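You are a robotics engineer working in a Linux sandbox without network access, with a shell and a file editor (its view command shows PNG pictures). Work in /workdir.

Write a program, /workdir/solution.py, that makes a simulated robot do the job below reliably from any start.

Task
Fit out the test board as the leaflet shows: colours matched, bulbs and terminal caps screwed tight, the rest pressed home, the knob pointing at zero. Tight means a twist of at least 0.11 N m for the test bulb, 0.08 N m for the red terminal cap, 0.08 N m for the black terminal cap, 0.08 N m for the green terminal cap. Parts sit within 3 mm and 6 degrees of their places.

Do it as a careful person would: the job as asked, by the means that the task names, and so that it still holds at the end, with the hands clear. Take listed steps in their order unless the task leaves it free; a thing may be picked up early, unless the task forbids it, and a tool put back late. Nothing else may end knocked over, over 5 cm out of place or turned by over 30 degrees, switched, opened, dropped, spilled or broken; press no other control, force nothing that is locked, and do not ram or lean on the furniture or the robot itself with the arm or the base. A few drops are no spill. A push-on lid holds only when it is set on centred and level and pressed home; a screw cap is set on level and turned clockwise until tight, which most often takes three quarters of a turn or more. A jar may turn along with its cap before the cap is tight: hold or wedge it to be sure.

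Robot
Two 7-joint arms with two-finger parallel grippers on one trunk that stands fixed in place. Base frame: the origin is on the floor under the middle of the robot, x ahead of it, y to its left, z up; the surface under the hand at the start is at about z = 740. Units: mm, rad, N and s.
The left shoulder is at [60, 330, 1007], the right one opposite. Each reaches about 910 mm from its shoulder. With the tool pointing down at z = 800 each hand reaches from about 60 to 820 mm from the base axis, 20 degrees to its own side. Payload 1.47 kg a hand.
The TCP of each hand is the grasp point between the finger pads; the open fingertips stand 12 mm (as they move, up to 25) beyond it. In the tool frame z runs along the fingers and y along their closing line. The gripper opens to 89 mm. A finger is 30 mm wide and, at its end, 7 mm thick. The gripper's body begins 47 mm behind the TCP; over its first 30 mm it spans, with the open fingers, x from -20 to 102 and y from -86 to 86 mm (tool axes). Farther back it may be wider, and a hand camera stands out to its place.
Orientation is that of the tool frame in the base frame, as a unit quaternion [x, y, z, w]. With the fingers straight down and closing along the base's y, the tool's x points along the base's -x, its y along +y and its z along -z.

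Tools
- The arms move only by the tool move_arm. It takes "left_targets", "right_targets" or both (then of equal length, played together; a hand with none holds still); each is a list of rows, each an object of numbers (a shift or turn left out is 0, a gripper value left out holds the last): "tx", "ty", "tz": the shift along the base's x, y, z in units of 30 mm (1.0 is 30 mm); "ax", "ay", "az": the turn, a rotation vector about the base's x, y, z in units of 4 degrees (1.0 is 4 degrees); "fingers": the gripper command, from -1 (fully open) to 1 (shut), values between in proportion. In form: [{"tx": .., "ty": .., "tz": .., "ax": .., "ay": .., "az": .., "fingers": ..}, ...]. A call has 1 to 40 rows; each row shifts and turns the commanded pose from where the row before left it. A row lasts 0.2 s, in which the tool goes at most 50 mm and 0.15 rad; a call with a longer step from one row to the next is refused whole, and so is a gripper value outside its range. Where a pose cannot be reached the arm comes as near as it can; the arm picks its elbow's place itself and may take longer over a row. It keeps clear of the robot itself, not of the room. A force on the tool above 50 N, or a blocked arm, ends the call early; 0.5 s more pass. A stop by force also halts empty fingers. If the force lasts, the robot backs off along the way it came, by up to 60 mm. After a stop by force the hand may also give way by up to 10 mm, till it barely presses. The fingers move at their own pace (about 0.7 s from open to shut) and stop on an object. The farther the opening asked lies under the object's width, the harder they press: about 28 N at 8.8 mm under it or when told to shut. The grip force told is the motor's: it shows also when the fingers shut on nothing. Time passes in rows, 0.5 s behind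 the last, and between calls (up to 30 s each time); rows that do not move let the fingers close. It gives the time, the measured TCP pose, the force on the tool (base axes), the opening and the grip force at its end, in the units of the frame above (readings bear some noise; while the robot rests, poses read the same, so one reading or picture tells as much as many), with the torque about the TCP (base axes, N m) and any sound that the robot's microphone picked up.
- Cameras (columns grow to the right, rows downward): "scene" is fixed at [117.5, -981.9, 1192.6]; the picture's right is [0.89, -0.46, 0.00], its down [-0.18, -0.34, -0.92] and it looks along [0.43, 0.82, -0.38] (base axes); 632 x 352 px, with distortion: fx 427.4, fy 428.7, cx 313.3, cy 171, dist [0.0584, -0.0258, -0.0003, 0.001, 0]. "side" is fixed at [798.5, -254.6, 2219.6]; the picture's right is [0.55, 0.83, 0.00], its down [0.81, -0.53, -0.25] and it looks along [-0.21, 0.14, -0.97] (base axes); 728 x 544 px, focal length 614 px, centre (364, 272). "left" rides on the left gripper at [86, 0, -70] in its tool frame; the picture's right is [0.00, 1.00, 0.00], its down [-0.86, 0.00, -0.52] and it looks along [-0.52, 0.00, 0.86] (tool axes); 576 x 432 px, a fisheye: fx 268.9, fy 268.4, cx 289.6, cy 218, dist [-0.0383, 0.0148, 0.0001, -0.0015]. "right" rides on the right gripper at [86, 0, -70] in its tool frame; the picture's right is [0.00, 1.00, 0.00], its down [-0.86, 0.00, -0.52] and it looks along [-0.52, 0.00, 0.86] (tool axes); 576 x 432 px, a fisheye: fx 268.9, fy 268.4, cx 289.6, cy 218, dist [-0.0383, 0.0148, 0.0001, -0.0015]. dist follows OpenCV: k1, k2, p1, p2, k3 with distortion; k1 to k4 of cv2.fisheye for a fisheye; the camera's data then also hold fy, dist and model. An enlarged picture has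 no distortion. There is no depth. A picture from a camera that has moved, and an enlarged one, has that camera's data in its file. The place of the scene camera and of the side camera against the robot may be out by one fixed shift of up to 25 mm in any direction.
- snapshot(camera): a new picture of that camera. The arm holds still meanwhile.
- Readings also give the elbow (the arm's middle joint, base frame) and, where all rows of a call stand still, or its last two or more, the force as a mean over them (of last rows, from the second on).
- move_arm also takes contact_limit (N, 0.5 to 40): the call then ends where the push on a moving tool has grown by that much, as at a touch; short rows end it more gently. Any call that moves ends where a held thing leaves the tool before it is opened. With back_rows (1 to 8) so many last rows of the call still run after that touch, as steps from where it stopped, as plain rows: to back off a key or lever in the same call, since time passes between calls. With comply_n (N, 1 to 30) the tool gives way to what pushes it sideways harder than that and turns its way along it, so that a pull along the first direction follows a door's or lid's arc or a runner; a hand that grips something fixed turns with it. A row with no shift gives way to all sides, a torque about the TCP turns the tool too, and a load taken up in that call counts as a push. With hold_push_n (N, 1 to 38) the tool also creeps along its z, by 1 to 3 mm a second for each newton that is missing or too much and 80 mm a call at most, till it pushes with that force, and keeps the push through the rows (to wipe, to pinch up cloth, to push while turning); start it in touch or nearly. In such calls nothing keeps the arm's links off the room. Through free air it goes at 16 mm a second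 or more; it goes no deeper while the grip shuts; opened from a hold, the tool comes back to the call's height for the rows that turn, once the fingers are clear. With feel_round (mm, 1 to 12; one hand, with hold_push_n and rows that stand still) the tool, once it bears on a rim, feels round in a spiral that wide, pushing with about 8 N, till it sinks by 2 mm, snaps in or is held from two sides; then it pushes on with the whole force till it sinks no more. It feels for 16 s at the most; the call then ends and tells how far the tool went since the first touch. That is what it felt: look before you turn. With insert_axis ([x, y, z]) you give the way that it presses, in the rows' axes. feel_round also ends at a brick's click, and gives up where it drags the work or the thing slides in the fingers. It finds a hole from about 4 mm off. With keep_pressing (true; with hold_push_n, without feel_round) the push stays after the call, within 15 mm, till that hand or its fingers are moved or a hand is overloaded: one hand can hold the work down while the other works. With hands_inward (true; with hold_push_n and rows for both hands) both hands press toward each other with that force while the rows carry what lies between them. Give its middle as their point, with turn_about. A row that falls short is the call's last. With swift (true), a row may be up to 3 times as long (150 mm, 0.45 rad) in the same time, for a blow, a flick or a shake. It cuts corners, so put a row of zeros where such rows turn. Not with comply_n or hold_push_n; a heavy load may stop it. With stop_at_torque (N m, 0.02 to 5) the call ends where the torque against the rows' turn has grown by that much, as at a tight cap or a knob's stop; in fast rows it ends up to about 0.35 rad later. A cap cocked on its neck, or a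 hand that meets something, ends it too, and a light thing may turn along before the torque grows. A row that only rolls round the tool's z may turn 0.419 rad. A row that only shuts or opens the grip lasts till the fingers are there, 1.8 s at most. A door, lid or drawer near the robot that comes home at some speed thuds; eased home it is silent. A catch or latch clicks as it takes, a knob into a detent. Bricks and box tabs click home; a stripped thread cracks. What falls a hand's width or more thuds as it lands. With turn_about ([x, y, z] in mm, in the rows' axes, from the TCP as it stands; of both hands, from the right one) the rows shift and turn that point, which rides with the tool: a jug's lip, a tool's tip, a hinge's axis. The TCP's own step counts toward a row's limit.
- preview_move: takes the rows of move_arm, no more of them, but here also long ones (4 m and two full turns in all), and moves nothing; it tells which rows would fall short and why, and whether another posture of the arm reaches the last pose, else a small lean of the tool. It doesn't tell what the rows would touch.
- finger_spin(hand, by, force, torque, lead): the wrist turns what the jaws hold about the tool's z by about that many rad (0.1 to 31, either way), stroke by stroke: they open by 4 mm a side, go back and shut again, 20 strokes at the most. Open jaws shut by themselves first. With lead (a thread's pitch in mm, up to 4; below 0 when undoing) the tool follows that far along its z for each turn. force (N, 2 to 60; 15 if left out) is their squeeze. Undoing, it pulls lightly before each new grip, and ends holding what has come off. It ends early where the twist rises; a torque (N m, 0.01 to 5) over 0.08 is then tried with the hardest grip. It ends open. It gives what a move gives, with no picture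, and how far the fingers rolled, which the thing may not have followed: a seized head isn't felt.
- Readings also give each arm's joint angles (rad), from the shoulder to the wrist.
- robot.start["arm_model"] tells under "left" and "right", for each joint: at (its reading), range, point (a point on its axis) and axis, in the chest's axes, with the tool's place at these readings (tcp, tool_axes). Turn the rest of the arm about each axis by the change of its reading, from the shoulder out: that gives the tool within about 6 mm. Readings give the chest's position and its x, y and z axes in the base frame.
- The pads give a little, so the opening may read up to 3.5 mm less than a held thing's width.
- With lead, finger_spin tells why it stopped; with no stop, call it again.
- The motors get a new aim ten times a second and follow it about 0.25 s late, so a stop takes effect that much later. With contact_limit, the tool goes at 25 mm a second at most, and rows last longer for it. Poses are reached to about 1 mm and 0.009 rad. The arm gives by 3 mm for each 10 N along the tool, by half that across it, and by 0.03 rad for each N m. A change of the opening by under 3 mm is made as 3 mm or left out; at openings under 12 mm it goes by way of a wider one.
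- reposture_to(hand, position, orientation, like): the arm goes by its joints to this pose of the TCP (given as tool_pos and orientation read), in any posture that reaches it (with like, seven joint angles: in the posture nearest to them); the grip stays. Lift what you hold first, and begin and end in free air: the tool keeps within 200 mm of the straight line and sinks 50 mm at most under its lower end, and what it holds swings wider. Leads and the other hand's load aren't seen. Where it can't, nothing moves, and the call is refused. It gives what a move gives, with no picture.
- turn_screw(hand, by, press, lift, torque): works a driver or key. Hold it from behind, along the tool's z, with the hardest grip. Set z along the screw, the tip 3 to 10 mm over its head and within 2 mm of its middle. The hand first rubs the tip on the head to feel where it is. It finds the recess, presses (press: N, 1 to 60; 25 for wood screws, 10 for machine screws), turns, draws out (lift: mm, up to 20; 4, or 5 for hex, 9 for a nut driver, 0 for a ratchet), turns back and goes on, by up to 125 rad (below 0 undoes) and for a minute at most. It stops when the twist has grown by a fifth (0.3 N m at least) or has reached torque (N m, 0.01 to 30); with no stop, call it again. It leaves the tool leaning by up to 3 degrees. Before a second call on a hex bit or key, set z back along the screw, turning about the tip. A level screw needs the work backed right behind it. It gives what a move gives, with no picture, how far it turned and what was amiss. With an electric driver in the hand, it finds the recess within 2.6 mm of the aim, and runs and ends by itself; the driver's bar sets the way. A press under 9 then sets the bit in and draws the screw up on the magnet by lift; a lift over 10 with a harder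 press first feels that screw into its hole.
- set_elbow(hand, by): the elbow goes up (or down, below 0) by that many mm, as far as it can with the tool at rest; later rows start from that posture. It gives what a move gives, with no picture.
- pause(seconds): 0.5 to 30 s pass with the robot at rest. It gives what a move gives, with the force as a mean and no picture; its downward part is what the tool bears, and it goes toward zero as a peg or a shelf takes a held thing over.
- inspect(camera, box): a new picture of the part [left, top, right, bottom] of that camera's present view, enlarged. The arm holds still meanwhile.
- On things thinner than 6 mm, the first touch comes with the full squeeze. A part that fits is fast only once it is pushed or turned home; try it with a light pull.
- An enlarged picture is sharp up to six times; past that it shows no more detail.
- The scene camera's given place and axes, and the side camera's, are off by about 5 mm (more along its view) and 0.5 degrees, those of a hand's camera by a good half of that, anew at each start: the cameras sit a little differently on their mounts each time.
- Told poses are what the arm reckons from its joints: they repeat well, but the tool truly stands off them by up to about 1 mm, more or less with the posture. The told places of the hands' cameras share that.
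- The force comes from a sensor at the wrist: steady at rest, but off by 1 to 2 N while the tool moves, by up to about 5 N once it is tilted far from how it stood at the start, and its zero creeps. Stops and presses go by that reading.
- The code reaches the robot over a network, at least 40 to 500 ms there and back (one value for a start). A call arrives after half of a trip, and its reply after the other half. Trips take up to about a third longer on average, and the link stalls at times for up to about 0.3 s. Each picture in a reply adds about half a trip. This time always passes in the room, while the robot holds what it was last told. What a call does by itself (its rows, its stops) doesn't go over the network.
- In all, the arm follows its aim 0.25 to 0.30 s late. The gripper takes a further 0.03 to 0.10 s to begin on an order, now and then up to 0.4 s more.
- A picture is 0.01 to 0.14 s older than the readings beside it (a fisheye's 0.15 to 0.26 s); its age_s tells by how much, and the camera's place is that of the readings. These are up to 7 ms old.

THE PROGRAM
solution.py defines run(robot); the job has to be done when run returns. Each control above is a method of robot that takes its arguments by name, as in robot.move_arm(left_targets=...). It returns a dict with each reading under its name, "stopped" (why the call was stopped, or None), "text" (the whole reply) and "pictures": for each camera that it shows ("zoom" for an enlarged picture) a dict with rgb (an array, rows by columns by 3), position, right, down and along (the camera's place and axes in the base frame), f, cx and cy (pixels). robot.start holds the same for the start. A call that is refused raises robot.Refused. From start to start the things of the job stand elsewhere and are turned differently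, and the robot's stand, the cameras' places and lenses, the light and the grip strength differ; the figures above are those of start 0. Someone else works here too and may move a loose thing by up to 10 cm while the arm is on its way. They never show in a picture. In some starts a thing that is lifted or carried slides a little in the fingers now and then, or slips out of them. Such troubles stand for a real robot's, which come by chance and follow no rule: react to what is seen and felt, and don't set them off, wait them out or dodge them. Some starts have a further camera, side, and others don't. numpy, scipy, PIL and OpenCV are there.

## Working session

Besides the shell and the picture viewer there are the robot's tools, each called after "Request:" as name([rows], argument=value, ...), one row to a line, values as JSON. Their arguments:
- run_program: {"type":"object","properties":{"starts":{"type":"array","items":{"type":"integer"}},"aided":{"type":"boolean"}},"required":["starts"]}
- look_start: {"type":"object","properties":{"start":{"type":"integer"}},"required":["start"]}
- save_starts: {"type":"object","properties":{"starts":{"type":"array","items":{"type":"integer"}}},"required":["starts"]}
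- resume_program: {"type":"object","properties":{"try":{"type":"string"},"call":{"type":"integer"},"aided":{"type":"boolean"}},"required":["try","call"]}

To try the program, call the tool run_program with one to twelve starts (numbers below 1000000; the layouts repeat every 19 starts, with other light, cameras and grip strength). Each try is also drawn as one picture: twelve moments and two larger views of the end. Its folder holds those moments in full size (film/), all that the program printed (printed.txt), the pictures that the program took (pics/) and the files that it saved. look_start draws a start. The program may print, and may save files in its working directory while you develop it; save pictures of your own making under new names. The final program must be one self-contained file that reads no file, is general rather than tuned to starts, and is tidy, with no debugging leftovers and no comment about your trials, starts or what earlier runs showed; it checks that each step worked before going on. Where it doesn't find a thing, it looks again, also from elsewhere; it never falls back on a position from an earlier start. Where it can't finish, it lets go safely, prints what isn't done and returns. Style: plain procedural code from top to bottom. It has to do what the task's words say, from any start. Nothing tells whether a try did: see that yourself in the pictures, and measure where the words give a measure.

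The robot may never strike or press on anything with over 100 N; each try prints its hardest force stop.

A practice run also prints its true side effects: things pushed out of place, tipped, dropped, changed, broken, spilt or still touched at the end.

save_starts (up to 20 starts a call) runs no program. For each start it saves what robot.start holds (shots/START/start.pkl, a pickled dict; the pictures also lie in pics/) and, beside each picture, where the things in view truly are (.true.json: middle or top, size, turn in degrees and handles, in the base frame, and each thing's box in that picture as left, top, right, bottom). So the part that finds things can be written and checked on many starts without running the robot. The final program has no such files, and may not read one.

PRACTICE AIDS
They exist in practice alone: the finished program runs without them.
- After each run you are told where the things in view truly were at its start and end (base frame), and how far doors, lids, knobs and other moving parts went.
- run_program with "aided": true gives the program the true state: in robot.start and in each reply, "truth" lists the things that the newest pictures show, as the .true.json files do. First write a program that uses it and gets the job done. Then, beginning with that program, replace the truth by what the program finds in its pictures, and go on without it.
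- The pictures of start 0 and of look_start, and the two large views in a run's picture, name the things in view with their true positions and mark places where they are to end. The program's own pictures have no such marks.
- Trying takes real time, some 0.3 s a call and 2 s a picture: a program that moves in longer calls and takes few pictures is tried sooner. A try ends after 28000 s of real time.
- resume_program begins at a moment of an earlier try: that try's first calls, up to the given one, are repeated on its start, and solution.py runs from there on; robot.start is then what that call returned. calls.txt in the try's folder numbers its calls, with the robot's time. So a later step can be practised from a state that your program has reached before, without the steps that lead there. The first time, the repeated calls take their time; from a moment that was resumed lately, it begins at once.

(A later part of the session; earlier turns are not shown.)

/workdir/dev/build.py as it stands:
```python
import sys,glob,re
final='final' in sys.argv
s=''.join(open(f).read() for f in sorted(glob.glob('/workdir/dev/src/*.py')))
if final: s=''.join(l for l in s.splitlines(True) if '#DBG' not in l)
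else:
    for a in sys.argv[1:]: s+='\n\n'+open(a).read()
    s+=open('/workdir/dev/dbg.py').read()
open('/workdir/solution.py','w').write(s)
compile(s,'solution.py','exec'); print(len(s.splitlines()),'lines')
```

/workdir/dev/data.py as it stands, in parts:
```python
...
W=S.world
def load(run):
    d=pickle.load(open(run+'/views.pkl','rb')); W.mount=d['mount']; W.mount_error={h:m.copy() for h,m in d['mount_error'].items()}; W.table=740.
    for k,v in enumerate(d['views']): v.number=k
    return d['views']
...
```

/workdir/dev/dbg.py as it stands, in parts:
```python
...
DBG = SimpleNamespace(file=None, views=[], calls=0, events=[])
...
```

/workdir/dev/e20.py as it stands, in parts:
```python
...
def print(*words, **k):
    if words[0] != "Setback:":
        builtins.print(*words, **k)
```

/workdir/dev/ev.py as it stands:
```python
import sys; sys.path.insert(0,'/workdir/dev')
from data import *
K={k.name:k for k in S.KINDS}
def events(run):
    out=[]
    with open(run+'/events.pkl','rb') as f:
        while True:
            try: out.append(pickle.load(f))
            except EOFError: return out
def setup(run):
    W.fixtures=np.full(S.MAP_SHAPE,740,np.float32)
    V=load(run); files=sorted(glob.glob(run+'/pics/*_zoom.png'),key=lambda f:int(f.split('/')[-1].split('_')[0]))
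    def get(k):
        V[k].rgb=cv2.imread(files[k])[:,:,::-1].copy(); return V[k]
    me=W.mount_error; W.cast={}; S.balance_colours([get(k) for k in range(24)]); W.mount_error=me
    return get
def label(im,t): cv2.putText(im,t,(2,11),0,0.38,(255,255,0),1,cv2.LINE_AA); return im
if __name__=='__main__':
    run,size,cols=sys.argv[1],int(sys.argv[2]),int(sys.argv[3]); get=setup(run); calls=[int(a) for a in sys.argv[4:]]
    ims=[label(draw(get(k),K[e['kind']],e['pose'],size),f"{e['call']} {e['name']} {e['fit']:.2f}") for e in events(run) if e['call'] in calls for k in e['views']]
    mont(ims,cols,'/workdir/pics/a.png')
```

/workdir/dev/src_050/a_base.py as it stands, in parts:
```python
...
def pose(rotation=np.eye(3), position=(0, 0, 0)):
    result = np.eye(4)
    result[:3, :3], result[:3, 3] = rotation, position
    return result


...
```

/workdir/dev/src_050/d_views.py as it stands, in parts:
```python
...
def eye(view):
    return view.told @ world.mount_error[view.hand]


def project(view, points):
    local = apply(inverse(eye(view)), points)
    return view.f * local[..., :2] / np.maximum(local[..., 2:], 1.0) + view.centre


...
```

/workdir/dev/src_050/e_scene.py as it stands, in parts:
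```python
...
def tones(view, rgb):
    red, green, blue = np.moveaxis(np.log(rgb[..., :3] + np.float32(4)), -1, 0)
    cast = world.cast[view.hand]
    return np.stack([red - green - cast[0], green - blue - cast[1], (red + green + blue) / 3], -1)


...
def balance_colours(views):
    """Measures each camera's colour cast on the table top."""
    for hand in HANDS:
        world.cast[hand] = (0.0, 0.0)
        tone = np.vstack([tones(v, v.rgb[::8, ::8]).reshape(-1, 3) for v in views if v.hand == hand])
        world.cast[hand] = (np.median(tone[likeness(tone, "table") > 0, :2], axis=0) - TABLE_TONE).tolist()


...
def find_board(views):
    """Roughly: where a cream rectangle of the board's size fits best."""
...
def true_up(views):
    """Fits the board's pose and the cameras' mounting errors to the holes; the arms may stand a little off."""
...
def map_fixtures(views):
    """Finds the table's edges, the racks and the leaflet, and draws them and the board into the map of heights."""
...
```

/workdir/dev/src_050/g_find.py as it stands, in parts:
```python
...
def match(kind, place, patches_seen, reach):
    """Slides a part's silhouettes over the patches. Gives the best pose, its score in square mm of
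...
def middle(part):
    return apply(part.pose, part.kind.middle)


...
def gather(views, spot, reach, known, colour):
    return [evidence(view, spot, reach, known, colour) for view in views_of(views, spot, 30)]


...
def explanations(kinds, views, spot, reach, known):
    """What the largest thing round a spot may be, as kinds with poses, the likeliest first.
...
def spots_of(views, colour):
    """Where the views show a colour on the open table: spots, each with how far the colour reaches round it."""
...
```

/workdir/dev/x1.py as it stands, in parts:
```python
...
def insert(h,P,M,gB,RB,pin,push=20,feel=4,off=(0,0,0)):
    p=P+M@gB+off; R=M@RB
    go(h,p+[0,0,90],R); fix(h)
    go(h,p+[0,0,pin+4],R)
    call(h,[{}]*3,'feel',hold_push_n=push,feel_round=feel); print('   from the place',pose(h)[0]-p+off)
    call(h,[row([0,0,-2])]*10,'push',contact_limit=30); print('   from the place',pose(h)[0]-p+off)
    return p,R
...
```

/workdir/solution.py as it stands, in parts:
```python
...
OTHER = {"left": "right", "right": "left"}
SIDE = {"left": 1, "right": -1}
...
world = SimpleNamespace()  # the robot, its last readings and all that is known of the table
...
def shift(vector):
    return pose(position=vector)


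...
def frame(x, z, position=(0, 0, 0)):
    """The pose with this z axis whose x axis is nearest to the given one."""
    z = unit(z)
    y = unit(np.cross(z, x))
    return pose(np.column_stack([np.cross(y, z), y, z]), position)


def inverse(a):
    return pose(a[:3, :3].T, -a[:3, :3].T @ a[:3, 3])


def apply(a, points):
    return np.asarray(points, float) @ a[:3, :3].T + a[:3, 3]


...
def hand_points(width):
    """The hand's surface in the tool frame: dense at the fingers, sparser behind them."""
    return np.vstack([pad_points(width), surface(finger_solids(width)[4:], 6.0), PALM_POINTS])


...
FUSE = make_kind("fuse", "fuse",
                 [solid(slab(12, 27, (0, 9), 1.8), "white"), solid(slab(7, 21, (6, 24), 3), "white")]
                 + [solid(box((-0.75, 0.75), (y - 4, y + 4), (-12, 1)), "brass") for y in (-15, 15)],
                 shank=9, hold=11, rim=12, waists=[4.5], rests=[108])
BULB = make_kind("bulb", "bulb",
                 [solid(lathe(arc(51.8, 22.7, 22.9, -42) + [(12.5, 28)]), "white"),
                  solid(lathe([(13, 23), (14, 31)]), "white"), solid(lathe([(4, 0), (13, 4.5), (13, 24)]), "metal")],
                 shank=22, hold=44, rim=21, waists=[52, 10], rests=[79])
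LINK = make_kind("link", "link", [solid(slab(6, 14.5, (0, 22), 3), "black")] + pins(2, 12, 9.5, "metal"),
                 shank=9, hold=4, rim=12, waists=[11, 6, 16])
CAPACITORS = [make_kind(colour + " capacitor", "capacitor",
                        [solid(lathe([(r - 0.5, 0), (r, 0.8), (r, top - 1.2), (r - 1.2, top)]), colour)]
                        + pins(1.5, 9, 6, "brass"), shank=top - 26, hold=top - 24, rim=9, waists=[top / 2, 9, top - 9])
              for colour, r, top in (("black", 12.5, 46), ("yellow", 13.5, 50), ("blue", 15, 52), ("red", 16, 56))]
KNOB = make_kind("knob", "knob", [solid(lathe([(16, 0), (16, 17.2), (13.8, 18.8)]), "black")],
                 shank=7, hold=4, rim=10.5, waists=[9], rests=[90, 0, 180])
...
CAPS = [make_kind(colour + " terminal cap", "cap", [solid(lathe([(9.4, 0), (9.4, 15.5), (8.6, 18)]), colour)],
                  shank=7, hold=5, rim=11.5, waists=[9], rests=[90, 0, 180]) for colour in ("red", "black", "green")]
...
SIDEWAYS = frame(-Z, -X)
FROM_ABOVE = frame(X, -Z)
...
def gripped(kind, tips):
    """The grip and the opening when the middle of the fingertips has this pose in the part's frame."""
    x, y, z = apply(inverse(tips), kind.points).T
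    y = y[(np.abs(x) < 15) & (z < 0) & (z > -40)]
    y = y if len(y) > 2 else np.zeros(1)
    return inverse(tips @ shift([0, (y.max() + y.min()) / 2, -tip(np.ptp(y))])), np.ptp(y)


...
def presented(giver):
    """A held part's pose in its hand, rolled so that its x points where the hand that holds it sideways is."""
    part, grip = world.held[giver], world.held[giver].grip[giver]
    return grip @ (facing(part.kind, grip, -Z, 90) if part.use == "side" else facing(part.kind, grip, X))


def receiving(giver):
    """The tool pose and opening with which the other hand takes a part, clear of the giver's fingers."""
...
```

View /workdir/pics/a.png

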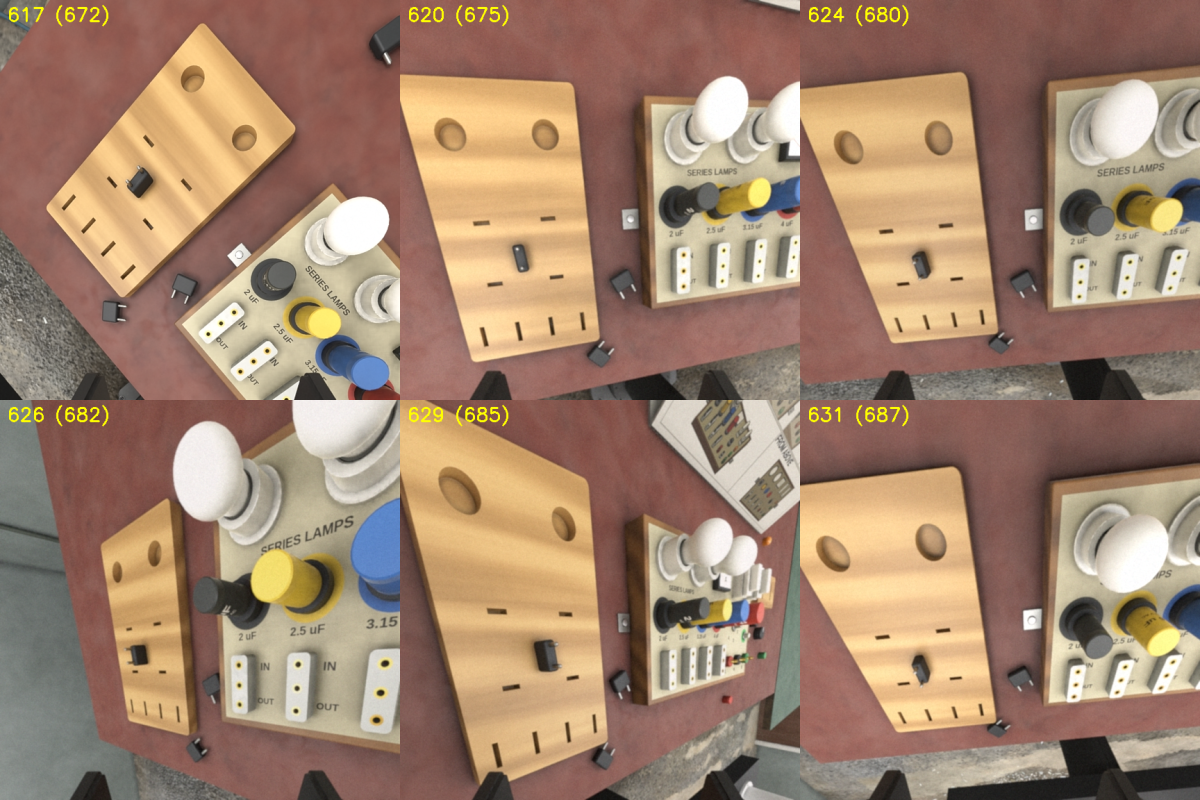

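```bash
cd /workdir && grep -vE "pins|bore|examine|swing|contact_limit" runs/055_start18/log.txt | awk -F'[][ ]' '$2>=612 && $2<=631' | cut -c1-170 | head -30; grep -vE "pins|bore|examine|swing|contact_limit" runs/055_start18/log.txt | awk -F'[][ ]' '$2>=848' | grep -E "PICK|SETBACK|found|RESULT|DRAG|hover|maybe.*\[5[89].* 3[789]" | cut -c1-170 | head -60; cat dev/src/f_fit.py
```

```text
[612 1310] DROP 1 link | 196 0 [590. 300.]
[613 1311]    > move_arm right {} [590.  281.5 925.3] F [0.9, -0.6, 0.2] w 50.90 heard: thud
[614 1312] SETBACK the link slipped out of the fingers 
[624 1327]   stock link [543.39 257.14 746.15] 1.08 1.03 (np.float64(0.27015800461123174), np.float64(0.07003342398960156))
[624 1327]   stock link [450.67 297.83 746.13] 1.27 1.17 (np.float64(0.5233526409738107), np.float64(0.5392204612172812))
[631 1338]   stock link [543.39 257.14 746.15] 1.08 1.12 (np.float64(0.6062486518891879), np.float64(0.336313471198978))
[631 1338]   stock link [450.67 297.83 746.13] 1.27 1.10 (np.float64(0.8519876104926243), np.float64(1.6506941073980734))
[631 1338] PICK link left carry [450.67 297.83 746.13] cost 29.39 z [-0. -0. -1.] w 29.00 41.00
[853 1726] SETBACK the link cannot be reached 
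[859 1756]   found link [603.96  60.45 777.89] axis [ 0.6 -0.8 -0. ] share 0.85 fit 0.71
[865 1770]     maybe  link [582.64 398.08 761.81] axis [ 1.   -0.08 -0.  ] score 588.41 0.37 1.00 fit 0.55 pl 1.00 merit 0.55
[865 1770]   found link [582.64 398.08 761.81] axis [ 1.   -0.08 -0.  ] share 0.37 fit 0.55
[915 1844] SETBACK the link cannot be reached 
[921 1875]   found link [603.73  60.68 777.94] axis [ 0.62 -0.78 -0.  ] share 0.86 fit 0.68
[927 1888] SETBACK the link cannot be reached 
[933 1919]   found link [603.99  60.62 777.94] axis [ 0.61 -0.79 -0.  ] share 0.86 fit 0.71
[939 1932] SETBACK the link cannot be reached 
[945 1959]   found link [603.75  60.72 777.93] axis [ 0.62 -0.79 -0.  ] share 0.87 fit 0.72
[951 1971] SETBACK the link cannot be reached 
[957 2002]   found link [604.11  60.34 777.89] axis [ 0.62 -0.78 -0.  ] share 0.84 fit 0.69
[1013 2087] RESULT link False
[1013 2087] SETBACK the link cannot be reached 
[1019 2118]   found link [603.66  60.12 777.97] axis [ 0.62 -0.78 -0.  ] share 0.85 fit 0.71
[1026 2134]   found link [591.22 407.78 761.91] axis [ 0.   -1.   -0.01] share 0.36 fit 0.97
[1026 2134] PICK link left side [591.22 407.78 761.91] cost 15.21 z [-0.    0.01 -1.  ] w 29.00 43.00
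[1029 2150]   hover link fit 0.97 0.10 moved [ 0.24 -0.55  0.03] [-0.    0.02  2.35]
[1029 2150] SETBACK the link is not where it was 
[1043 2167]   found link [564.87  69.88 791.15] axis [ 0.01  1.   -0.  ] share 0.72 fit 0.81
[1043 2167] PICK link left side [564.87  69.88 791.15] cost 23.69 z [ 0.    0.17 -0.99] w 29.00 43.00
[1046 2173]   hover link fit 0.81 0.29 moved [ 4.46 -4.89 -0.05] [0.02 0.01 0.48]
[1046 2173] SETBACK the link is not where it was 
[1059 2193] SETBACK the link cannot be reached 
[1065 2229]   found link [603.84  60.3  777.94] axis [ 0.62 -0.78 -0.  ] share 0.86 fit 0.69
[1121 2314] SETBACK the link cannot be reached 
[1127 2346]   found link [603.91  59.98 777.93] axis [ 0.61 -0.79 -0.  ] share 0.85 fit 0.67
[1133 2360] SETBACK the link cannot be reached 
[1139 2390]   found link [603.59  60.48 777.88] axis [ 0.62 -0.79 -0.  ] share 0.86 fit 0.70
[1146 2405] SETBACK the link cannot be reached 
[1152 2437]   found link [603.88  60.41 777.93] axis [ 0.62 -0.78 -0.  ] share 0.86 fit 0.70
[1158 2451] SETBACK the link cannot be reached 
[1164 2483]   found link [604.09  60.54 777.88] axis [ 0.59 -0.81 -0.  ] share 0.86 fit 0.71
[1220 2569] RESULT link False


# ---------------------------------------------------------------- fitting a part's edges to pictures

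PROFILE_STEP = 0.2
ROLLS = np.arange(-90, 90, 2)


def hidden(points, camera, body):
    """Which points a convex solid hides from a camera, all in the solid's frame."""
    height = points @ body.planes[:, :3].T + body.planes[:, 3] + 0.05
    rate = (camera - points) @ body.planes[:, :3].T + 1e-9
    crossing = -height / rate
    return np.where(rate < 0, crossing, 0).max(1) < np.where(rate > 0, crossing, 1).min(1)


def in_plain_view(points, view):
    """Which points are surely not hidden by a fixture."""
    rays = points + np.arange(0, 45, 3)[:, None, None] * (unit(eye(view)[:3, 3] - points) - 0.2 * Z)
    return (rays[..., 2] > world.fixtures[cells(rays)] - 2).all(0)


def visible_edges(kind, place, view):
    """The numbers of the edge samples that a view shows, and which of those lie on a solid's outline."""
    edges, camera = kind.edges, eye(view)[:3, 3]
    local = apply(inverse(place), camera)
    front = np.einsum("nfk,nk->nf", edges.faces, local - edges.points) > 0
    rim = front[:, 0] != front[:, 1]
    crease = front.all(1) & ((edges.faces[:, 0] * edges.faces[:, 1]).sum(1) < 0.75) & (kind.family != "lens")
    chosen = np.flatnonzero(rim | crease)
    chosen = chosen[in_plain_view(apply(place, edges.points[chosen]), view)]
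    for number, body in enumerate(kind.solids):
        chosen = chosen[(edges.solid[chosen] == number) | ~hidden(edges.points[chosen], local, body)]
    for hand_pose, width in view.hands.values():
        if np.linalg.norm(hand_pose[:3, 3] - place[:3, 3]) < 200:
            for body in finger_solids(width):
                points = apply(inverse(hand_pose) @ place, edges.points[chosen])
                chosen = chosen[~hidden(points, apply(inverse(hand_pose), camera), body)]
    pixels = project(view, apply(place, edges.points[chosen]))
    chosen = chosen[((pixels > 4) & (pixels < np.array(view.rgb.shape[1::-1]) - 5)).all(1)]
    return chosen, rim[chosen]


def edge_profiles(kind, place, view, axes, reach):
    """For each visible edge sample: how it moves across its edge for small moves about the axes,
    how much the picture looks like that edge at each distance across, and its weight."""
    chosen, rim = visible_edges(kind, place, view)
    count = int(reach / PROFILE_STEP)
    if len(chosen) < 5:
        return np.zeros((0, 6)), np.zeros((0, 2 * count + 1)), np.zeros(0)
    edges = kind.edges
    points = apply(place, edges.points[chosen])
    pixels = project(view, points)
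    scale = view.f / apply(inverse(eye(view)), points)[:, 2:]
    along = project(view, apply(place, edges.points[chosen] + edges.along[chosen])) - pixels
    weight = edges.length[chosen] * np.minimum(np.linalg.norm(along / scale, axis=1), 1)
    along = unit(along)
    across = along[:, ::-1] * [1, -1]
    outward = project(view, apply(place, edges.points[chosen] + edges.faces[chosen].sum(1))) - pixels
    across *= np.where((across * outward).sum(1, keepdims=True) < 0, -1, 1)
    moves = [project(view, apply(axes @ small_move(change) @ inverse(axes), points)) - pixels for change in np.eye(6)]
    slopes = np.einsum("jnk,nk->nj", moves, across / scale)

    blur = max(0.2 * float(np.median(scale)), 0.8)
    smooth = cv2.GaussianBlur(np.float32(view.rgb), (0, 0), blur)
    line = pixels[:, None] + PROFILE_STEP * np.arange(-count, count + 1)[:, None] * (scale * across)[:, None]

    def tone_at(offset):
        where = np.float32(line + offset[:, None])
        return tones(view, cv2.remap(smooth, where, None, cv2.INTER_LINEAR, borderMode=cv2.BORDER_REPLICATE))

    sharp, skew = (np.linalg.norm((tone_at(blur * way) - tone_at(-blur * way)) * [1.5, 1.5, 1], axis=-1)
                   for way in (across, along))
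    crest = sharp / (cv2.dilate(sharp, np.ones((1, 7))) + 1e-6)
    score = crest ** 2 * sharp ** 2 / (sharp ** 2 + 2 * skew ** 2 + 0.07 ** 2)
    tone = tone_at(0 * across)
    step_out = np.r_[np.ones(7), 0, -np.ones(7)][None] / 14
    for number, body in enumerate(kind.solids):
        own = rim & (edges.solid[chosen] == number)
        if own.any():
            score[own] += cv2.filter2D(np.float64(likeness(tone[own], body.colour)), -1, step_out)
        if body.colour != kind.colour:
            weight[own] *= 1.5
    return slopes, score, weight


def refine(kind, place, sights, axes, spread):
    """The pose near this one whose edges fit the pictures best, and how well they fit.

    Each sight is a view and the pose, in that view, of the frame in which place and axes are given.
    The spread tells how far the pose may be off along and about the axes, in mm and degrees.
    """
    random = np.random.default_rng(0)
    spread, total, fit, most = np.array(spread, float), np.zeros(6), 0.0, 0.0
    for share in (1, 0.5, 0.2) if sights else ():
        reach = min(2.5 * share * (spread[:3].max() + spread[3:].max() / 3), 12) + 2
        slopes, score, weight = (np.concatenate(a) for a in zip(*(
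            edge_profiles(kind, base @ place, view, base @ axes, reach) for view, base in sights)))
        if weight.sum() < 15:
            return place, 0.0
        most = max(most, weight.sum())  # a pose gains nothing by hiding its edges
        weight, rows = weight / most, np.arange(len(weight))
        mean, scatter = np.zeros(6), np.diag(spread * share)
        for softness in (0.6, 0.5, 0.4, 0.3, 0.3, 0.2, 0.2, 0.15):
            soft = cv2.GaussianBlur(score, (21, 1), softness * (0.5 + share) / PROFILE_STEP)
            guesses = mean + random.standard_normal((900 if softness == 0.6 else 250, 6)) @ scatter.T
            columns = np.clip((guesses @ slopes.T / PROFILE_STEP + soft.shape[1] / 2).astype(int), 0, soft.shape[1] - 1)
            fits_of_guesses = soft[rows, columns] @ weight
            best = np.argsort(0.008 * (((total + guesses) / spread) ** 2).sum(1) - fits_of_guesses)[:25]
            scatter = np.linalg.cholesky(1.3 * np.cov(guesses[best].T) + np.diag((0.01 * spread) ** 2))
            mean, fit = guesses[best[:12]].mean(0), fits_of_guesses[best[:12]].mean()
        place, total = axes @ small_move(mean) @ inverse(axes) @ place, total + mean
    return place, float(fit)


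def pin_scores(kind, place, view):
    """For each of the ROLLS of a capacitor: how much a view shows thin things just where its pins would be."""
    foot = apply(place, -4 * Z)
    zoom = 4 * apply(inverse(eye(view)), foot)[2] / view.f
    corner = project(view, foot) * zoom - 64
    crop = cv2.warpAffine(view.rgb, np.column_stack([zoom * np.eye(2), -corner]), (128, 128),
                          borderMode=cv2.BORDER_REPLICATE)
    crop = cv2.GaussianBlur(crop, (0, 0), 0.8)
    odd = np.linalg.norm(tones(view, crop) - tones(view, cv2.medianBlur(crop, 35)), axis=-1)
    odd = np.float32(odd / (odd + 0.12))
    behind, scores = apply(inverse(place), eye(view)[:3, 3])[2] > 0, []
    for roll in ROLLS:
        rolled = place @ turn(Z, roll)
        body, *two_pins = (project(view, apply(rolled, s.points)) * zoom - corner - 4 for s in kind.solids)
        mask = paint(paint(np.zeros((120, 120), np.float32), two_pins[0], 1), two_pins[1], 1)
        if behind:
            paint(mask, body, 0)
        pattern = mask - cv2.GaussianBlur(mask, (0, 0), 6)
        scores.append((cv2.matchTemplate(odd, pattern, cv2.TM_CCORR).max() - 0.04 * mask.sum()) / 16)
    return np.array(scores)


def find_pins(kind, place, views, doubt=np.inf):
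    """A capacitor's pose rolled, and turned end for end if need be, so that its pins are where the views show them.

    The doubt tells by about how many degrees its roll may be off, unless the views clearly show more.
    """
    ends = [place, end_for_end(kind, place)]
    scores = np.array([sum((pin_scores(kind, end, view) for view in views), 0 * ROLLS) for end in ends])
    end = (scores.max(1) + [1, 0]).argmax()
    roll = (scores[end] - np.minimum((ROLLS / doubt) ** 2, 3)).argmax()
    log("    pins", scores.max(1), ROLLS[scores[0].argmax()], ROLLS[roll])  #DBG
    return ends[end] @ turn(Z, ROLLS[roll])


def end_for_end(kind, place):
    return place @ shift(kind.top * Z) @ turn(X, 180)


def bore_score(kind, place, view):
    """By how much a view's brightness changes across the edge of a part's bore, less a half of what a bore gives."""
    if unit(apply(inverse(place), eye(view)[:3, 3]))[2] > -0.3:
        return 0.0
    rings = lathe([(0.8, 0), (1.25, 0)]) * (5.6 if kind.family == "lens" else 3.2)
    pixels = np.float32(project(view, apply(place, rings))).reshape(2, -1, 2)
    smooth = cv2.blur(np.float32(view.rgb), (3, 3))
    rgb = cv2.remap(smooth, pixels, None, cv2.INTER_LINEAR, borderMode=cv2.BORDER_REPLICATE)
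    inner, outer = tones(view, rgb)[..., 2]
    return np.percentile(outer - inner if kind.family == "lens" else np.abs(outer - inner), 70) - 0.16


def find_bore(kind, place, views):
    """A small part's pose, turned end for end if the views show its bore at the other end."""
    return max((place, end_for_end(kind, place)), key=lambda end: sum(bore_score(kind, end, view) for view in views))


def aim_pointer(place, view):
    """The knob's pose turned about its axis so that its x follows the thin white line on its top."""
    x, y = np.mgrid[-20:20.1:0.2, -20:20.1:0.2]
    top = np.stack([x, y, np.full(x.shape, KNOB.top)], -1)
    grey = cv2.remap(np.float32(view.rgb.mean(2)), np.float32(project(view, apply(place, top))), None, cv2.INTER_LINEAR)
    thin = cv2.morphologyEx(grey, cv2.MORPH_TOPHAT, np.ones((25, 25))) * (np.hypot(x, y) < 14.5)
    labels = cv2.connectedComponents(np.uint8(thin >= np.percentile(thin[np.hypot(x, y) < 10], 98) / 2))[1]
    line = top[labels == np.bincount(labels[np.hypot(x, y) < 10])[1:].argmax() + 1]
    along = np.linalg.eigh(np.cov(line.T))[1][:, -1]
    return place @ frame(along * np.sign(along @ line.mean(0)), Z)
```

```bash
cd /workdir && python3 dev/build.py && cat > dev/t4.py <<'EOF'
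import sys; sys.path.insert(0,'/workdir/dev')
from ev import *
def open_run(run):
    V=load(run); files=sorted(glob.glob(run+'/pics/*_zoom.png'),key=lambda f:int(f.split('/')[-1].split('_')[0]))
    def get(k):
        if not hasattr(V[k],'rgb'): V[k].rgb=cv2.imread(files[k])[:,:,::-1].copy()
        return V[k]
    W.cast={}; W.parts=[]; W.held=dict.fromkeys(S.HANDS); W.mount_error={h:np.eye(4) for h in S.HANDS}
    F=[get(k) for k in range(32)]
    S.balance_colours(F[:24]); S.find_board(F[:24]); ok=S.true_up(F); S.map_fixtures(F[:24])
    return V,get
def by_call(V,get,calls): return [get(v.number) for v in V if v.call in calls]
if __name__=='__main__':
    S.DBG.file=sys.stdout
    V,get=open_run('runs/055_start18')
    for calls in ((617,620,624),(626,629,631)):
        vs=by_call(V,get,calls)
        print([ (s.round(),r) for s,r in S.spots_of(vs,'black')])
        ims=[]
        for v in vs:
            u=S.project(v,np.array([590,381,775.])).astype(int)
            t=S.tones(v,v.rgb[u[1]-3:u[1]+4,u[0]-3:u[0]+4]).reshape(-1,3)
            print(v.call,u,np.median(t,0),t.std(0))
EOF
python3 dev/t4.py
```

```text
2476 lines
[0 0] true_up 12 214 0.15 [625.49  45.4  771.97] [ 0.11 -0.54 -0.57 -1.47  0.02  0.35  0.07 -3.43 -2.33 -2.73 -0.24 -0.31 -0.03] 0.96
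[0 0] true_up 12 216 0.15 [625.48  45.4  771.97] [ 0.1  -0.53 -0.59 -1.48  0.01  0.35  0.08 -3.39 -2.38 -2.77 -0.25 -0.33 -0.02] 0.96
[0 0] table 394.00 1074.00 -554.00 644.00 leaflet [ 829.02 -240.    856.08  176.  ] racks [array([588., 381., 228., 162.]), array([ 707., -285.,   74.,  122.])]
[(array([413., -21., 752.]), np.float32(43.0)), (array([414.,  58., 752.]), np.float32(42.0)), (array([413., 136., 752.]), np.float32(42.0)), (array([413., 214., 752.]), np.float32(42.0)), (array([413., 292., 752.]), np.float32(42.0)), (array([413., 370., 752.]), np.float32(42.0)), (array([419., 448., 752.]), np.float32(42.0)), (array([420., 526., 752.]), np.float32(42.0)), (array([419., 605., 752.]), np.float32(43.0)), (array([607., 610., 752.]), np.float32(43.0)), (array([856., 301., 752.]), np.float32(38.0)), (array([459., 303., 752.]), np.float32(27.0)), (array([552., 261., 752.]), np.float32(20.0)), (array([592., 384., 752.]), np.float32(16.0))]
617 [198 260] [-0.01 -0.    4.51] [0.01 0.01 0.05]
620 [174 372] [-0.01 -0.01  4.6 ] [0.01 0.01 0.03]
624 [172 383] [-0.01 -0.01  4.63] [0.01 0.01 0.03]
[(array([ 435., -521.,  752.]), np.float32(43.0)), (array([ 435., -425.,  752.]), np.float32(43.0)), (array([ 435., -339.,  752.]), np.float32(43.0)), (array([ 435., -274.,  752.]), np.float32(43.0)), (array([ 420., -195.,  752.]), np.float32(43.0)), (array([ 419., -115.,  752.]), np.float32(43.0)), (array([ 515., -516.,  752.]), np.float32(43.0)), (array([ 515., -430.,  752.]), np.float32(43.0)), (array([ 515., -323.,  752.]), np.float32(43.0)), (array([ 515., -311.,  752.]), np.float32(43.0)), (array([ 595., -527.,  752.]), np.float32(43.0)), (array([ 595., -436.,  752.]), np.float32(43.0)), (array([ 595., -328.,  752.]), np.float32(43.0)), (array([ 595., -274.,  752.]), np.float32(43.0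)), (array([ 608., -208.,  752.]), np.float32(30.0)), (array([ 675., -513.,  752.]), np.float32(43.0)), (array([ 675., -433.,  752.]), np.float32(43.0)), (array([ 675., -353.,  752.]), np.float32(43.0)), (array([ 675., -312.,  752.]), np.float32(43.0)), (array([ 755., -513.,  752.]), np.float32(43.0)), (array([ 755., -433.,  752.]), np.float32(43.0)), (array([ 755., -353.,  752.]), np.float32(43.0)), (array([ 755., -312.,  752.]), np.float32(43.0)), (array([ 835., -513.,  752.]), np.float32(43.0)), (array([ 835., -446.,  752.]), np.float32(43.0)), (array([ 835., -347.,  752.]), np.float32(43.0)), (array([ 830., -312.,  752.]), np.float32(38.0)), (array([ 915., -523.,  752.]), np.float32(43.0)), (array([ 899., -436.,  752.]), np.float32(27.0)), (array([ 879., -319.,  752.]), np.float32(9.0)), (array([438., 580., 752.]), np.float32(38.0)), (array([434., 614., 752.]), np.float32(42.0)), (array([512., 565., 752.]), np.float32(42.0)), (array([512., 614., 752.]), np.float32(42.0)), (array([589., 549., 752.]), np.float32(41.0)), (array([589., 614., 752.]), np.float32(41.0)), (array([666., 548., 752.]), np.float32(42.0)), (array([666., 614., 752.]), np.float32(42.0)), (array([743., 548., 752.]), np.float32(41.0)), (array([743., 614., 752.]), np.float32(41.0)), (array([820., 548., 752.]), np.float32(42.0)), (array([820., 614., 752.]), np.float32(42.0)), (array([897., 548., 752.]), np.float32(41.0)), (array([897., 614., 752.]), np.float32(41.0)), (array([956., 571., 752.]), np.float32(24.0)), (array([974., 614., 752.]), np.float32(42.0)), (array([419., 131., 752.]), np.float32(35.0)), (array([419., 195., 752.]), np.float32(35.0)), (array([427., 259., 752.]), np.float32(35.0)), (array([432., 323., 752.]), np.float32(40.0)), (array([418., 481., 752.]), np.float32(29.0)), (array([411.,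 532., 752.]), np.float32(28.0)), (array([401., -12., 752.]), np.float32(30.0)), (array([409.,  41., 752.]), np.float32(29.0)), (array([822., -54., 752.]), np.float32(28.0)), (array([816.,  -8., 752.]), np.float32(26.0)), (array([551., 261., 752.]), np.float32(19.0)), (array([ 642., -394.,  752.]), np.float32(20.0)), (array([ 832., -101.,  752.]), np.float32(17.0)), (array([ 606., -151.,  752.]), np.float32(17.0)), (array([435., 570., 752.]), np.float32(21.0)), (array([409., 442., 752.]), np.float32(20.0)), (array([ 966., -411.,  752.]), np.float32(17.0)), (array([ 934., -334.,  752.]), np.float32(16.0)), (array([848.,  90., 752.]), np.float32(18.0)), (array([436., -39., 752.]), np.float32(17.0)), (array([591., 383., 752.]), np.float32(15.0)), (array([845., 120., 752.]), np.float32(15.0)), (array([ 894., -259.,  752.]), np.float32(17.0)), (array([453., 528., 752.]), np.float32(15.0)), (array([859., 189., 752.]), np.float32(15.0)), (array([ 558., -150.,  752.]), np.float32(16.0)), (array([839.,  58., 752.]), np.float32(18.0)), (array([829., 162., 752.]), np.float32(12.0)), (array([842., 211., 752.]), np.float32(12.0)), (array([809., 246., 752.]), np.float32(13.0)), (array([ 972., -281.,  752.]), np.float32(13.0)), (array([822., 136., 752.]), np.float32(14.0)), (array([807., -74., 752.]), np.float32(12.0)), (array([641., 238., 752.]), np.float32(11.0)), (array([1049., -265.,  752.]), np.float32(11.0)), (array([1043., -339.,  752.]), np.float32(9.0)), (array([399., 363., 752.]), np.float32(11.0)), (array([848., 147., 752.]), np.float32(9.0)), (array([ 947., -276.,  752.]), np.float32(10.0)), (array([815., 115., 752.]), np.float32(9.0)), (array([ 827., -129.,  752.]), np.float32(9.0))]
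626 [194 367] [0.02 0.03 4.31] [0.04 0.04 0.24]
629 [215 368] [-0.01 -0.01  4.52] [0.01 0.01 0.05]
631 [173 391] [-0.   -0.01  4.66] [0.02 0.02 0.05]
```

```bash
cd /workdir && cat > dev/t5.py <<'EOF'
import sys; sys.path.insert(0,'/workdir/dev')
from t4 import *
S.DBG.file=sys.stdout
V,get=open_run('runs/055_start18')
vs=by_call(V,get,(617,620,624))
spot=np.array([592,384,752.])
P=S.gather(vs,spot,16,[], 'black')
near=(slice(int(85/S.PATCH_STEP),-int(85/S.PATCH_STEP)),)*2
print(len(P),[np.maximum(p.colour('black')[near],0).sum() for p in P])
for poses in (S.usual_poses,S.tumbled_poses):
    r=sorted([S.match(S.LINK,pl,P,16) for pl in poses(S.LINK,spot)],key=lambda f:-f.score)[:3]
    for f in r: print(poses.__name__,S.middle(f),f.pose[:3,2],f.pose[:3,1],f.score,f.share,f.in_view)
print([ (S.middle(p),p.fit) for p in S.explanations([S.LINK],vs,spot,16,[])])
EOF
python3 dev/t5.py 2>&1 | cut -c1-200
```

```text
[0 0] true_up 12 214 0.15 [625.49  45.4  771.97] [ 0.11 -0.54 -0.57 -1.47  0.02  0.35  0.07 -3.43 -2.33 -2.73 -0.24 -0.31 -0.03] 0.96
[0 0] true_up 12 216 0.15 [625.48  45.4  771.97] [ 0.1  -0.53 -0.59 -1.48  0.01  0.35  0.08 -3.39 -2.38 -2.77 -0.25 -0.33 -0.02] 0.96
[0 0] table 394.00 1074.00 -554.00 644.00 leaflet [ 829.02 -240.    856.08  176.  ] racks [array([588., 381., 228., 162.]), array([ 707., -285.,   74.,  122.])]
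3 [np.float32(202.65793), np.float32(229.30563), np.float32(237.79938)]
usual_poses [589.5  381.5  760.97] [0. 0. 1.] [-1.  0.  0.] 163.26765 0.25361967 0.9991909
usual_poses [589.5  381.5  760.97] [0. 0. 1.] [-0.97 -0.26  0.  ] 144.0385 0.22106628 0.99920064
usual_poses [589.5  382.75 760.97] [0. 0. 1.] [-0.97  0.26  0.  ] 136.42282 0.21540447 0.99917763
tumbled_poses [589.5 381.5 772.6] [ 0.    0.5  -0.87] [-1.  0.  0.] 181.75322 0.30936718 0.9991135
tumbled_poses [590.75 381.5  772.97] [ 0.  0. -1.] [1. 0. 0.] 169.42378 0.25919813 0.9992032
tumbled_poses [590.75 379.   776.2 ] [-0.43  0.25 -0.87] [-0.88 -0.31  0.35] 159.14583 0.2548457 0.99916595
[]
```

```bash
cd /workdir && python3 dev/slips.py | tail -42; for r in 041 042 043 044 045 046 047 048 049 050 053; do echo -n "$r: $(ls -d runs/${r}_* | wc -l) runs; "; cat runs/${r}_*/printed.txt | grep -h "slipped" | sed 's/Setback: the //; s/ slipped.*//' | sort | uniq -c | tr '\n' ';' | tr -s ' '; echo; done
```

```text
022/52 black capaci pick# 2 touches 3 dcall 18 dt 31 [659 306] [430  35 948] None
022/52 link pick# 17 touches 1 dcall 4 dt 8 [394 421] [412 369 834] [404 370 746]
022/52 knob pick# 21 touches 1 dcall 5 dt 10 [ 562 -407] [ 551 -250  864] [ 565 -274  749]
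023/3 black termin pick# 21 touches 1 dcall 2 dt 3 [ 568 -326] [ 567 -328  822] [ 564 -328  749]
023/5 link pick# 15 touches 1 dcall 4 dt 6 [416 216] [364 193 822] [352 225 746]
025/59 fuse pick# 4 touches 1 dcall 2 dt 3 [ 308 -102] [ 312 -105  818] [ 311 -112  751]
025/60 link pick# 14 touches 1 dcall 3 dt 6 [334 146] [346  97 846] [331 146 746]
025/71 black capaci pick# 10 touches 3 dcall 24 dt 44 [685 407] [371   0 905] None
031/67 knob pick# 17 touches 5 dcall 6 dt 11 [ 352 -396] [ 265 -235  792] [ 274 -215  749]
031/68 fuse pick# 4 touches 1 dcall 2 dt 4 [406 -60] [403 -64 833] [410 -67 752]
032/1 orange lens pick# 10 touches 1 dcall 4 dt 9 [ 596 -490] [ 569 -283  860] [ 601 -328  749]
032/2 green lens pick# 27 touches 2 dcall 14 dt 25 [322 -88] [ 450 -245  857] [ 529 -335  749]
033/1 green lens pick# 8 touches 1 dcall 2 dt 4 [459 -93] [472 -79 826] [ 425 -145  748]
034/109 black capaci pick# 2 touches 8 dcall 51 dt 136 [673 339] None [679 287 775]
034/109 black capaci pick# 3 touches 5 dcall 29 dt 73 [679 287] [694 276 817] [596 164 778]
034/72 green termin pick# 26 touches 1 dcall 4 dt 9 [ 389 -359] [ 502 -166  857] [ 604 -326  749]
034/73 green lens pick# 18 touches 1 dcall 3 dt 5 [ 457 -411] [ 453 -311  836] [ 478 -336  748]
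034/77 green lens pick# 23 touches 1 dcall 2 dt 4 [ 622 -579] None [ 496 -595  748]
035/109 black capaci pick# 1 touches 5 dcall 32 dt 79 [663 322] [662 304 815] [689 328 780]
040/223 green termin pick# 22 touches 1 dcall 3 dt 5 [ 502 -524] [ 470 -251  855] [ 550 -303  749]
043/315 link pick# 18 touches 2 dcall 15 dt 25 [406 178] [516  31 869] [415 418 746]
043/315 link pick# 20 touches 1 dcall 3 dt 5 [406 178] [414 149 851] [432 176 746]
043/317 yellow capac pick# 7 touches 1 dcall 3 dt 6 [493 418] [494 167 880] [442  91 756]
043/317 blue capacit pick# 10 touches 1 dcall 2 dt 4 [434   9] [433   8 826] [437   9 755]
043/322 knob pick# 27 touches 1 dcall 2 dt 3 [ 603 -283] [ 603 -283  828] [ 615 -286  749]
044/315 link pick# 1 touches 1 dcall 2 dt 3 [549  13] [537  32 875] [542   7 787]
048/324 blue capacit pick# 12 touches 1 dcall 2 dt 2 [812  38] [802  42 829] [826  29 754]
048/332 link pick# 14 touches 1 dcall 2 dt 3 [820 229] [820 230 827] [817 226 747]
049/334 link pick# 17 touches 1 dcall 3 dt 7 [406 136] [430 -16 925] [ 419 -122  746]
049/356 bulb pick# 15 touches 1 dcall 2 dt 2 [786 255] [739 248 819] [779 258 759]
041: 10 runs;  1 blue capacitor; 1 green terminal cap; 2 link; 1 yellow capacitor;
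042: 1 runs; 
043: 10 runs;  1 blue capacitor; 1 knob; 2 link; 1 yellow capacitor;
044: 1 runs;  1 link;
045: 1 runs; 
046: 1 runs; 
047: 2 runs; 
048: 12 runs;  1 blue capacitor; 1 link;
049: 12 runs;  1 bulb; 1 link;
050: 12 runs;  3 bulb; 1 green lens; 4 link;
053: 12 runs;  1 fuse; 1 yellow capacitor;
```

```bash
cd /workdir && cat > dev/t6.py <<'EOF'
import sys; sys.path.insert(0,'/workdir/dev')
from data import *
from solution import *
for kind in (FUSE,BULB,CAPACITORS[0],CAPACITORS[3],LINK,KNOB,CAPS[0]):
  for use in ('side','axial','foot'):
    for flip in (0,):
      giver='left'
      if use=='side': tips=shift((kind.shank-15)*Z)@SIDEWAYS@shift([0,0,6.5])
      elif use=='axial': tips=shift(kind.hold*Z)@FROM_ABOVE
      else: tips=shift(kind.shank*Z)
      grip,width=gripped(kind,tips)
      part=SimpleNamespace(kind=kind,grip={giver:grip},use=use,width=width)
      world.held={'left':part,'right':None}
      S.tool=lambda h:np.eye(4)
      across = SIDE[OTHER[giver] if use == "axial" else giver] * Y
      own = frame(X + Z, -across, 45 * Z) if use == "foot" else frame(Z + across, Z - across)
      giving = own @ inverse(presented(giver))
      taking=giving@receiving(giver)[0]
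      print(kind.name,use,[round(apply(p,hand_points(round(w)))[:,2].min()) for p,w in ((giving,width+20),(taking,max(width+18,40)))],round(apply(own,kind.corners)[:,2].min()), giving[:3,0].round(2),taking[:3,0].round(2))
EOF
python3 dev/t6.py; cat dev/dryall.sh; cat dev/dry.py
```

```text
fuse side [-27, 2] -9 [ 0.    0.71 -0.71] [0.   0.71 0.71]
fuse axial [-1, -26] -9 [ 0.   -0.71  0.71] [ 0.   -0.71 -0.71]
fuse foot [-21, -20] 18 [0.71 0.   0.71] [0.71 0.   0.71]
bulb side [-16, 20] -6 [ 0.    0.71 -0.71] [0.   0.71 0.71]
bulb axial [23, -14] -6 [ 0.   -0.71  0.71] [ 0.   -0.71 -0.71]
bulb foot [-13, -12] 22 [0.71 0.   0.71] [0.71 0.   0.71]
black capacitor side [-17, 6] -8 [ 0.    0.71 -0.71] [0.   0.71 0.71]
black capacitor axial [6, -16] -8 [ 0.   -0.71  0.71] [ 0.   -0.71 -0.71]
black capacitor foot [-13, -12] 32 [0.71 0.   0.71] [0.71 0.   0.71]
red capacitor side [-10, 14] -11 [ 0.    0.71 -0.71] [0.   0.71 0.71]
red capacitor axial [14, -9] -11 [ 0.   -0.71  0.71] [ 0.   -0.71 -0.71]
red capacitor foot [-15, -14] 29 [0.71 0.   0.71] [0.71 0.   0.71]
link side [-25, -1] -9 [ 0.    0.71 -0.71] [0.   0.71 0.71]
link axial [-6, -29] -9 [ 0.   -0.71  0.71] [ 0.   -0.71 -0.71]
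link foot [-14, -13] 32 [0.71 0.   0.71] [0.71 0.   0.71]
knob side [-27, -3] -11 [ 0.    0.71 -0.71] [0.   0.71 0.71]
knob axial [-6, -29] -11 [ 0.   -0.71  0.71] [ 0.   -0.71 -0.71]
knob foot [-15, -14] 29 [0.71 0.   0.71] [0.71 0.   0.71]
red terminal cap side [-26, -3] -7 [ 0.    0.71 -0.71] [0.   0.71 0.71]
red terminal cap axial [-6, -28] -7 [ 0.   -0.71  0.71] [ 0.   -0.71 -0.71]
red terminal cap foot [-11, -11] 36 [0.71 0.   0.71] [0.71 0.   0.71]
cd /workdir; export OMP_NUM_THREADS=1
python3 dev/dry.py 0 2 4 6 8 10 12 14 16 18 > /tmp/d1.txt 2>&1 &
python3 dev/dry.py 1 3 5 7 9 11 13 15 17 > /tmp/d2.txt 2>&1
wait; cat /tmp/d1.txt /tmp/d2.txt | uniq -c | cut -c1-160
"""dry run of the whole job on saved scenes with a kinematic robot and perfect perception"""
import sys; sys.path.insert(0,'/workdir/dev')
from topview import *
from fake import Fake
import time
class F(Fake):
    verbose=False
    def move_arm(s,**k):
        r=super().move_arm(**k); r['text']=''
        if 'feel_round' in k:
            h=[h for h in S.HANDS if h+'_targets' in k][0]; s.put(h,S.shift(-(W.held[h].kind.entry+2)*S.Z)@s.pose(h)); r['text']='heard: snap'
        elif 'hold_push_n' in k: r['text']=''
        return r
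    def finger_spin(s,hand,**k): s.r=dict(s.r,text='rose to the torque'); s.n+=1; return s.r
def shuts_on(h,w,a=0): W.robot.r[h+'_width']=w; W.readings=W.robot.r; return True
S.shuts_on=shuts_on
S.refine=lambda kind,place,*a:(place,1.0)
S.aim_pointer=S.find_bore=lambda *a:a[-2]; S.examine=lambda p,v:(p.pose,1.0)
S.press_home=S.screw_tight=lambda *a:(True,0); S.turn_to_zero=lambda *a:True; S.find_pins=lambda k,p,*a:p; S.map_fixtures=lambda v:None
_drag=S.drag
def drag(g):
    g.part.pose=S.shift(g.way)@g.part.pose; _drag(g)
S.drag=drag
def sink(h,goal,*a): S.nudge(h,goal+2.5*S.Z-S.tool(h)[:3,3]); W.sounds=["snap"]
S.sink=sink
S.event=lambda *a,**k:None
for n in map(int,sys.argv[1:]):
    S.DBG.file=open(f'/tmp/dry{n}.txt','w',buffering=1)
    robot=F(n); S.begin(robot); load_scene(n); t=time.time(); truth_parts=list(W.parts)
    def stock(v):
        for p in truth_parts:
            if not any(p is q for q in W.parts) and p.pose is not None: W.parts.append(p)
        S.redraw()
    S.take_stock=stock
    for p in W.parts: p.fit=1.0
    bad=[]; S.persist(S.make_safe)
    while W.steps:
        if not S.persist(S.advance,W.steps[0][0]): bad.append(W.steps[0][0].name)
        W.steps.pop(0)
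    for h in S.HANDS: S.rest(h)
    print(n,'calls',robot.n,'time',round(robot.r['time']),'cpu',round(time.time()-t),bad,flush=True)
```

```bash
cd /workdir && head -c 900 dev/evalplan.py; echo ------; cat dev/topview.py; echo ------; cat dev/fake.py; echo -----; grep -l random dev/*.py; nproc; free -g | head -2
```

```text
import sys; sys.path.insert(0,'/workdir/dev')
from topview import *
import time
def short(g): 
    T=S.squared(g.part)@g.tool
    return f"{g.part.kind.name.replace(' capacitor','C').replace(' terminal cap','T').replace(' lens','L')}:{g.hand[0]}{g.use[0]}{g.cost:.0f}/t{np.degrees(np.arccos(min(1,-T[2,2]))):.0f}/g{g.gap-g.width:.0f}"
for n in map(int,sys.argv[1:]):
    load_scene(n); out=[]; t=time.time()
    while W.steps:
        kind,seat=W.steps[0]; part=None
        for attempt in range(4):
            g=S.choose_grasp(kind)
            if g is None: out.append('NONE:'+kind.name+str([S.middle(p).round().tolist() for p in S.loose_parts(kind)])); break
            if g.use!='carry': part=g.part; out.append(short(g)); break
            S.redraw([g.part]); P=S.better_place(g.part.kind,g.hand,S.grip_of(g),g.width,S.middle(g.part))
            out.append('['+short(g)+f' {S.middle(g.part)[:------
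import sys; sys.path.insert(0,'/workdir/dev')
from data import *
RUN={n:(f'runs/013_start{n}' if n in(4,8) or n>9 else f'runs/012_start{n}') for n in range(19)}
def load_scene(n):
    d=pickle.load(open(f'/workdir/dev/scene{n}.pkl','rb'))
    for k,v in d['world'].items(): setattr(W,k,v)
    K={k.name:k for k in S.KINDS}
    W.parts=[S.SimpleNamespace(kind=K[a],pose=p,grip={},done=False,setbacks=0) for a,p in d['parts']]; W.held=dict.fromkeys(S.HANDS); W.steps=list(S.STEPS); W.failed_grasps=[]; W.to_look_at=[]; S.redraw()
def top(n,step=1.3):
    V=views(RUN[n])[:24]; load_scene(n); corner=np.array([190.,-680]); shape=(int(760/step),int(1360/step))
    best=np.full(shape,1e9); im=np.zeros(shape+(3,),np.uint8); g=np.moveaxis(np.indices(shape),0,-1)*step+corner
    for v in V:
        a=S.overhead(v,v.rgb,corner,shape,step,748); d=np.linalg.norm(g-S.eye(v)[:2,3],axis=-1); d[~np.isfinite(a[...,0])]=1e9
        m=d<best; im[m]=a[m]; best[m]=d[m]
    for p in W.parts:
        c=(S.middle(p)[:2]-corner)/step; cv2.circle(im,(int(c[1]),int(c[0])),int(p.kind.radius/step+3),(0,255,255),1)
    return im[::-1,::-1]
if __name__=='__main__':
    mont([top(int(n)) for n in sys.argv[1:]],2,'/workdir/pics/a.png')
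------
"""kinematic stand-in robot for dry runs"""
import pickle,numpy as np,sys
sys.path.insert(0,'/workdir')
import solution as S
from scipy.spatial.transform import Rotation
class Fake:
    class Refused(Exception): pass
    def __init__(s,n):
        s.start=pickle.load(open(f'/workdir/shots/{n}/start.pkl','rb')); s.r={k:v for k,v in s.start.items() if k!='pictures'}; s.r['text']=''; s.r['stopped']=None; s.n=0
    def pose(s,h): return S.pose(Rotation.from_quat(s.r[h+'_orientation']).as_matrix(),s.r[h+'_tool_pos'])
    def put(s,h,T):
        q=S.posture(h,T,np.array(s.r[h+'_joint angles']))
        if q is None: print('fake: unreachable',h,T[:3,3]); return
        s.r[h+'_tool_pos']=T[:3,3].copy(); s.r[h+'_orientation']=Rotation.from_matrix(T[:3,:3]).as_quat(); s.r[h+'_joint angles']=q
    def move_arm(s,**k):
        s.r=dict(s.r); s.n+=1
        for h in S.HANDS:
            for row in k.get(h+'_targets',[]):
                d=np.array([row.get(a,0) for a in('tx','ty','tz')])*30; w=np.radians([4*row.get(a,0) for a in('ax','ay','az')])
                assert np.linalg.norm(d)<=50 and np.linalg.norm(w)<=.15,(d,w)
                T=s.pose(h)
                if d.any() or w.any(): s.put(h,S.pose(Rotation.from_rotvec(w).as_matrix()@T[:3,:3],T[:3,3]+d))
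                if 'fingers' in row: s.r[h+'_width']=(1-row['fingers'])*44.5
                s.r['time']+=.2
        s.r['time']+=.8
        return s.r
    def reposture_to(s,hand,position,orientation,like):
        s.r=dict(s.r); s.n+=1; s.r[hand+'_tool_pos']=np.array(position); s.r[hand+'_orientation']=np.array(orientation); s.r[hand+'_joint angles']=np.array(like); s.r['time']+=3.5
        return s.r
    def set_elbow(s,hand,by): s.r=dict(s.r); s.put(hand,s.pose(hand)); return s.r
    def inspect(s,camera,box):
        c=s.pose(camera)@S.world.mount[camera]
        if s.verbose: print(camera,box,c[:3,3].round(),s.pose(camera)[:3,2].round(2),round(s.r['time']))
        return dict(s.r,pictures={'zoom':dict(rgb=None,f=500,cx=288,cy=288,position=c[:3,3],right=c[:3,0],along=c[:3,2])})
    verbose=True
if __name__=='__main__':
    S.run(Fake(int(sys.argv[1]))); print(open('/tmp/log.txt').read())
-----
dev/e5.py
dev/e6.py
dev/final_041.py
dev/final_050.py
2
               total        used        free      shared  buff/cache   available
Mem:               3           0           3           0           0           3
```

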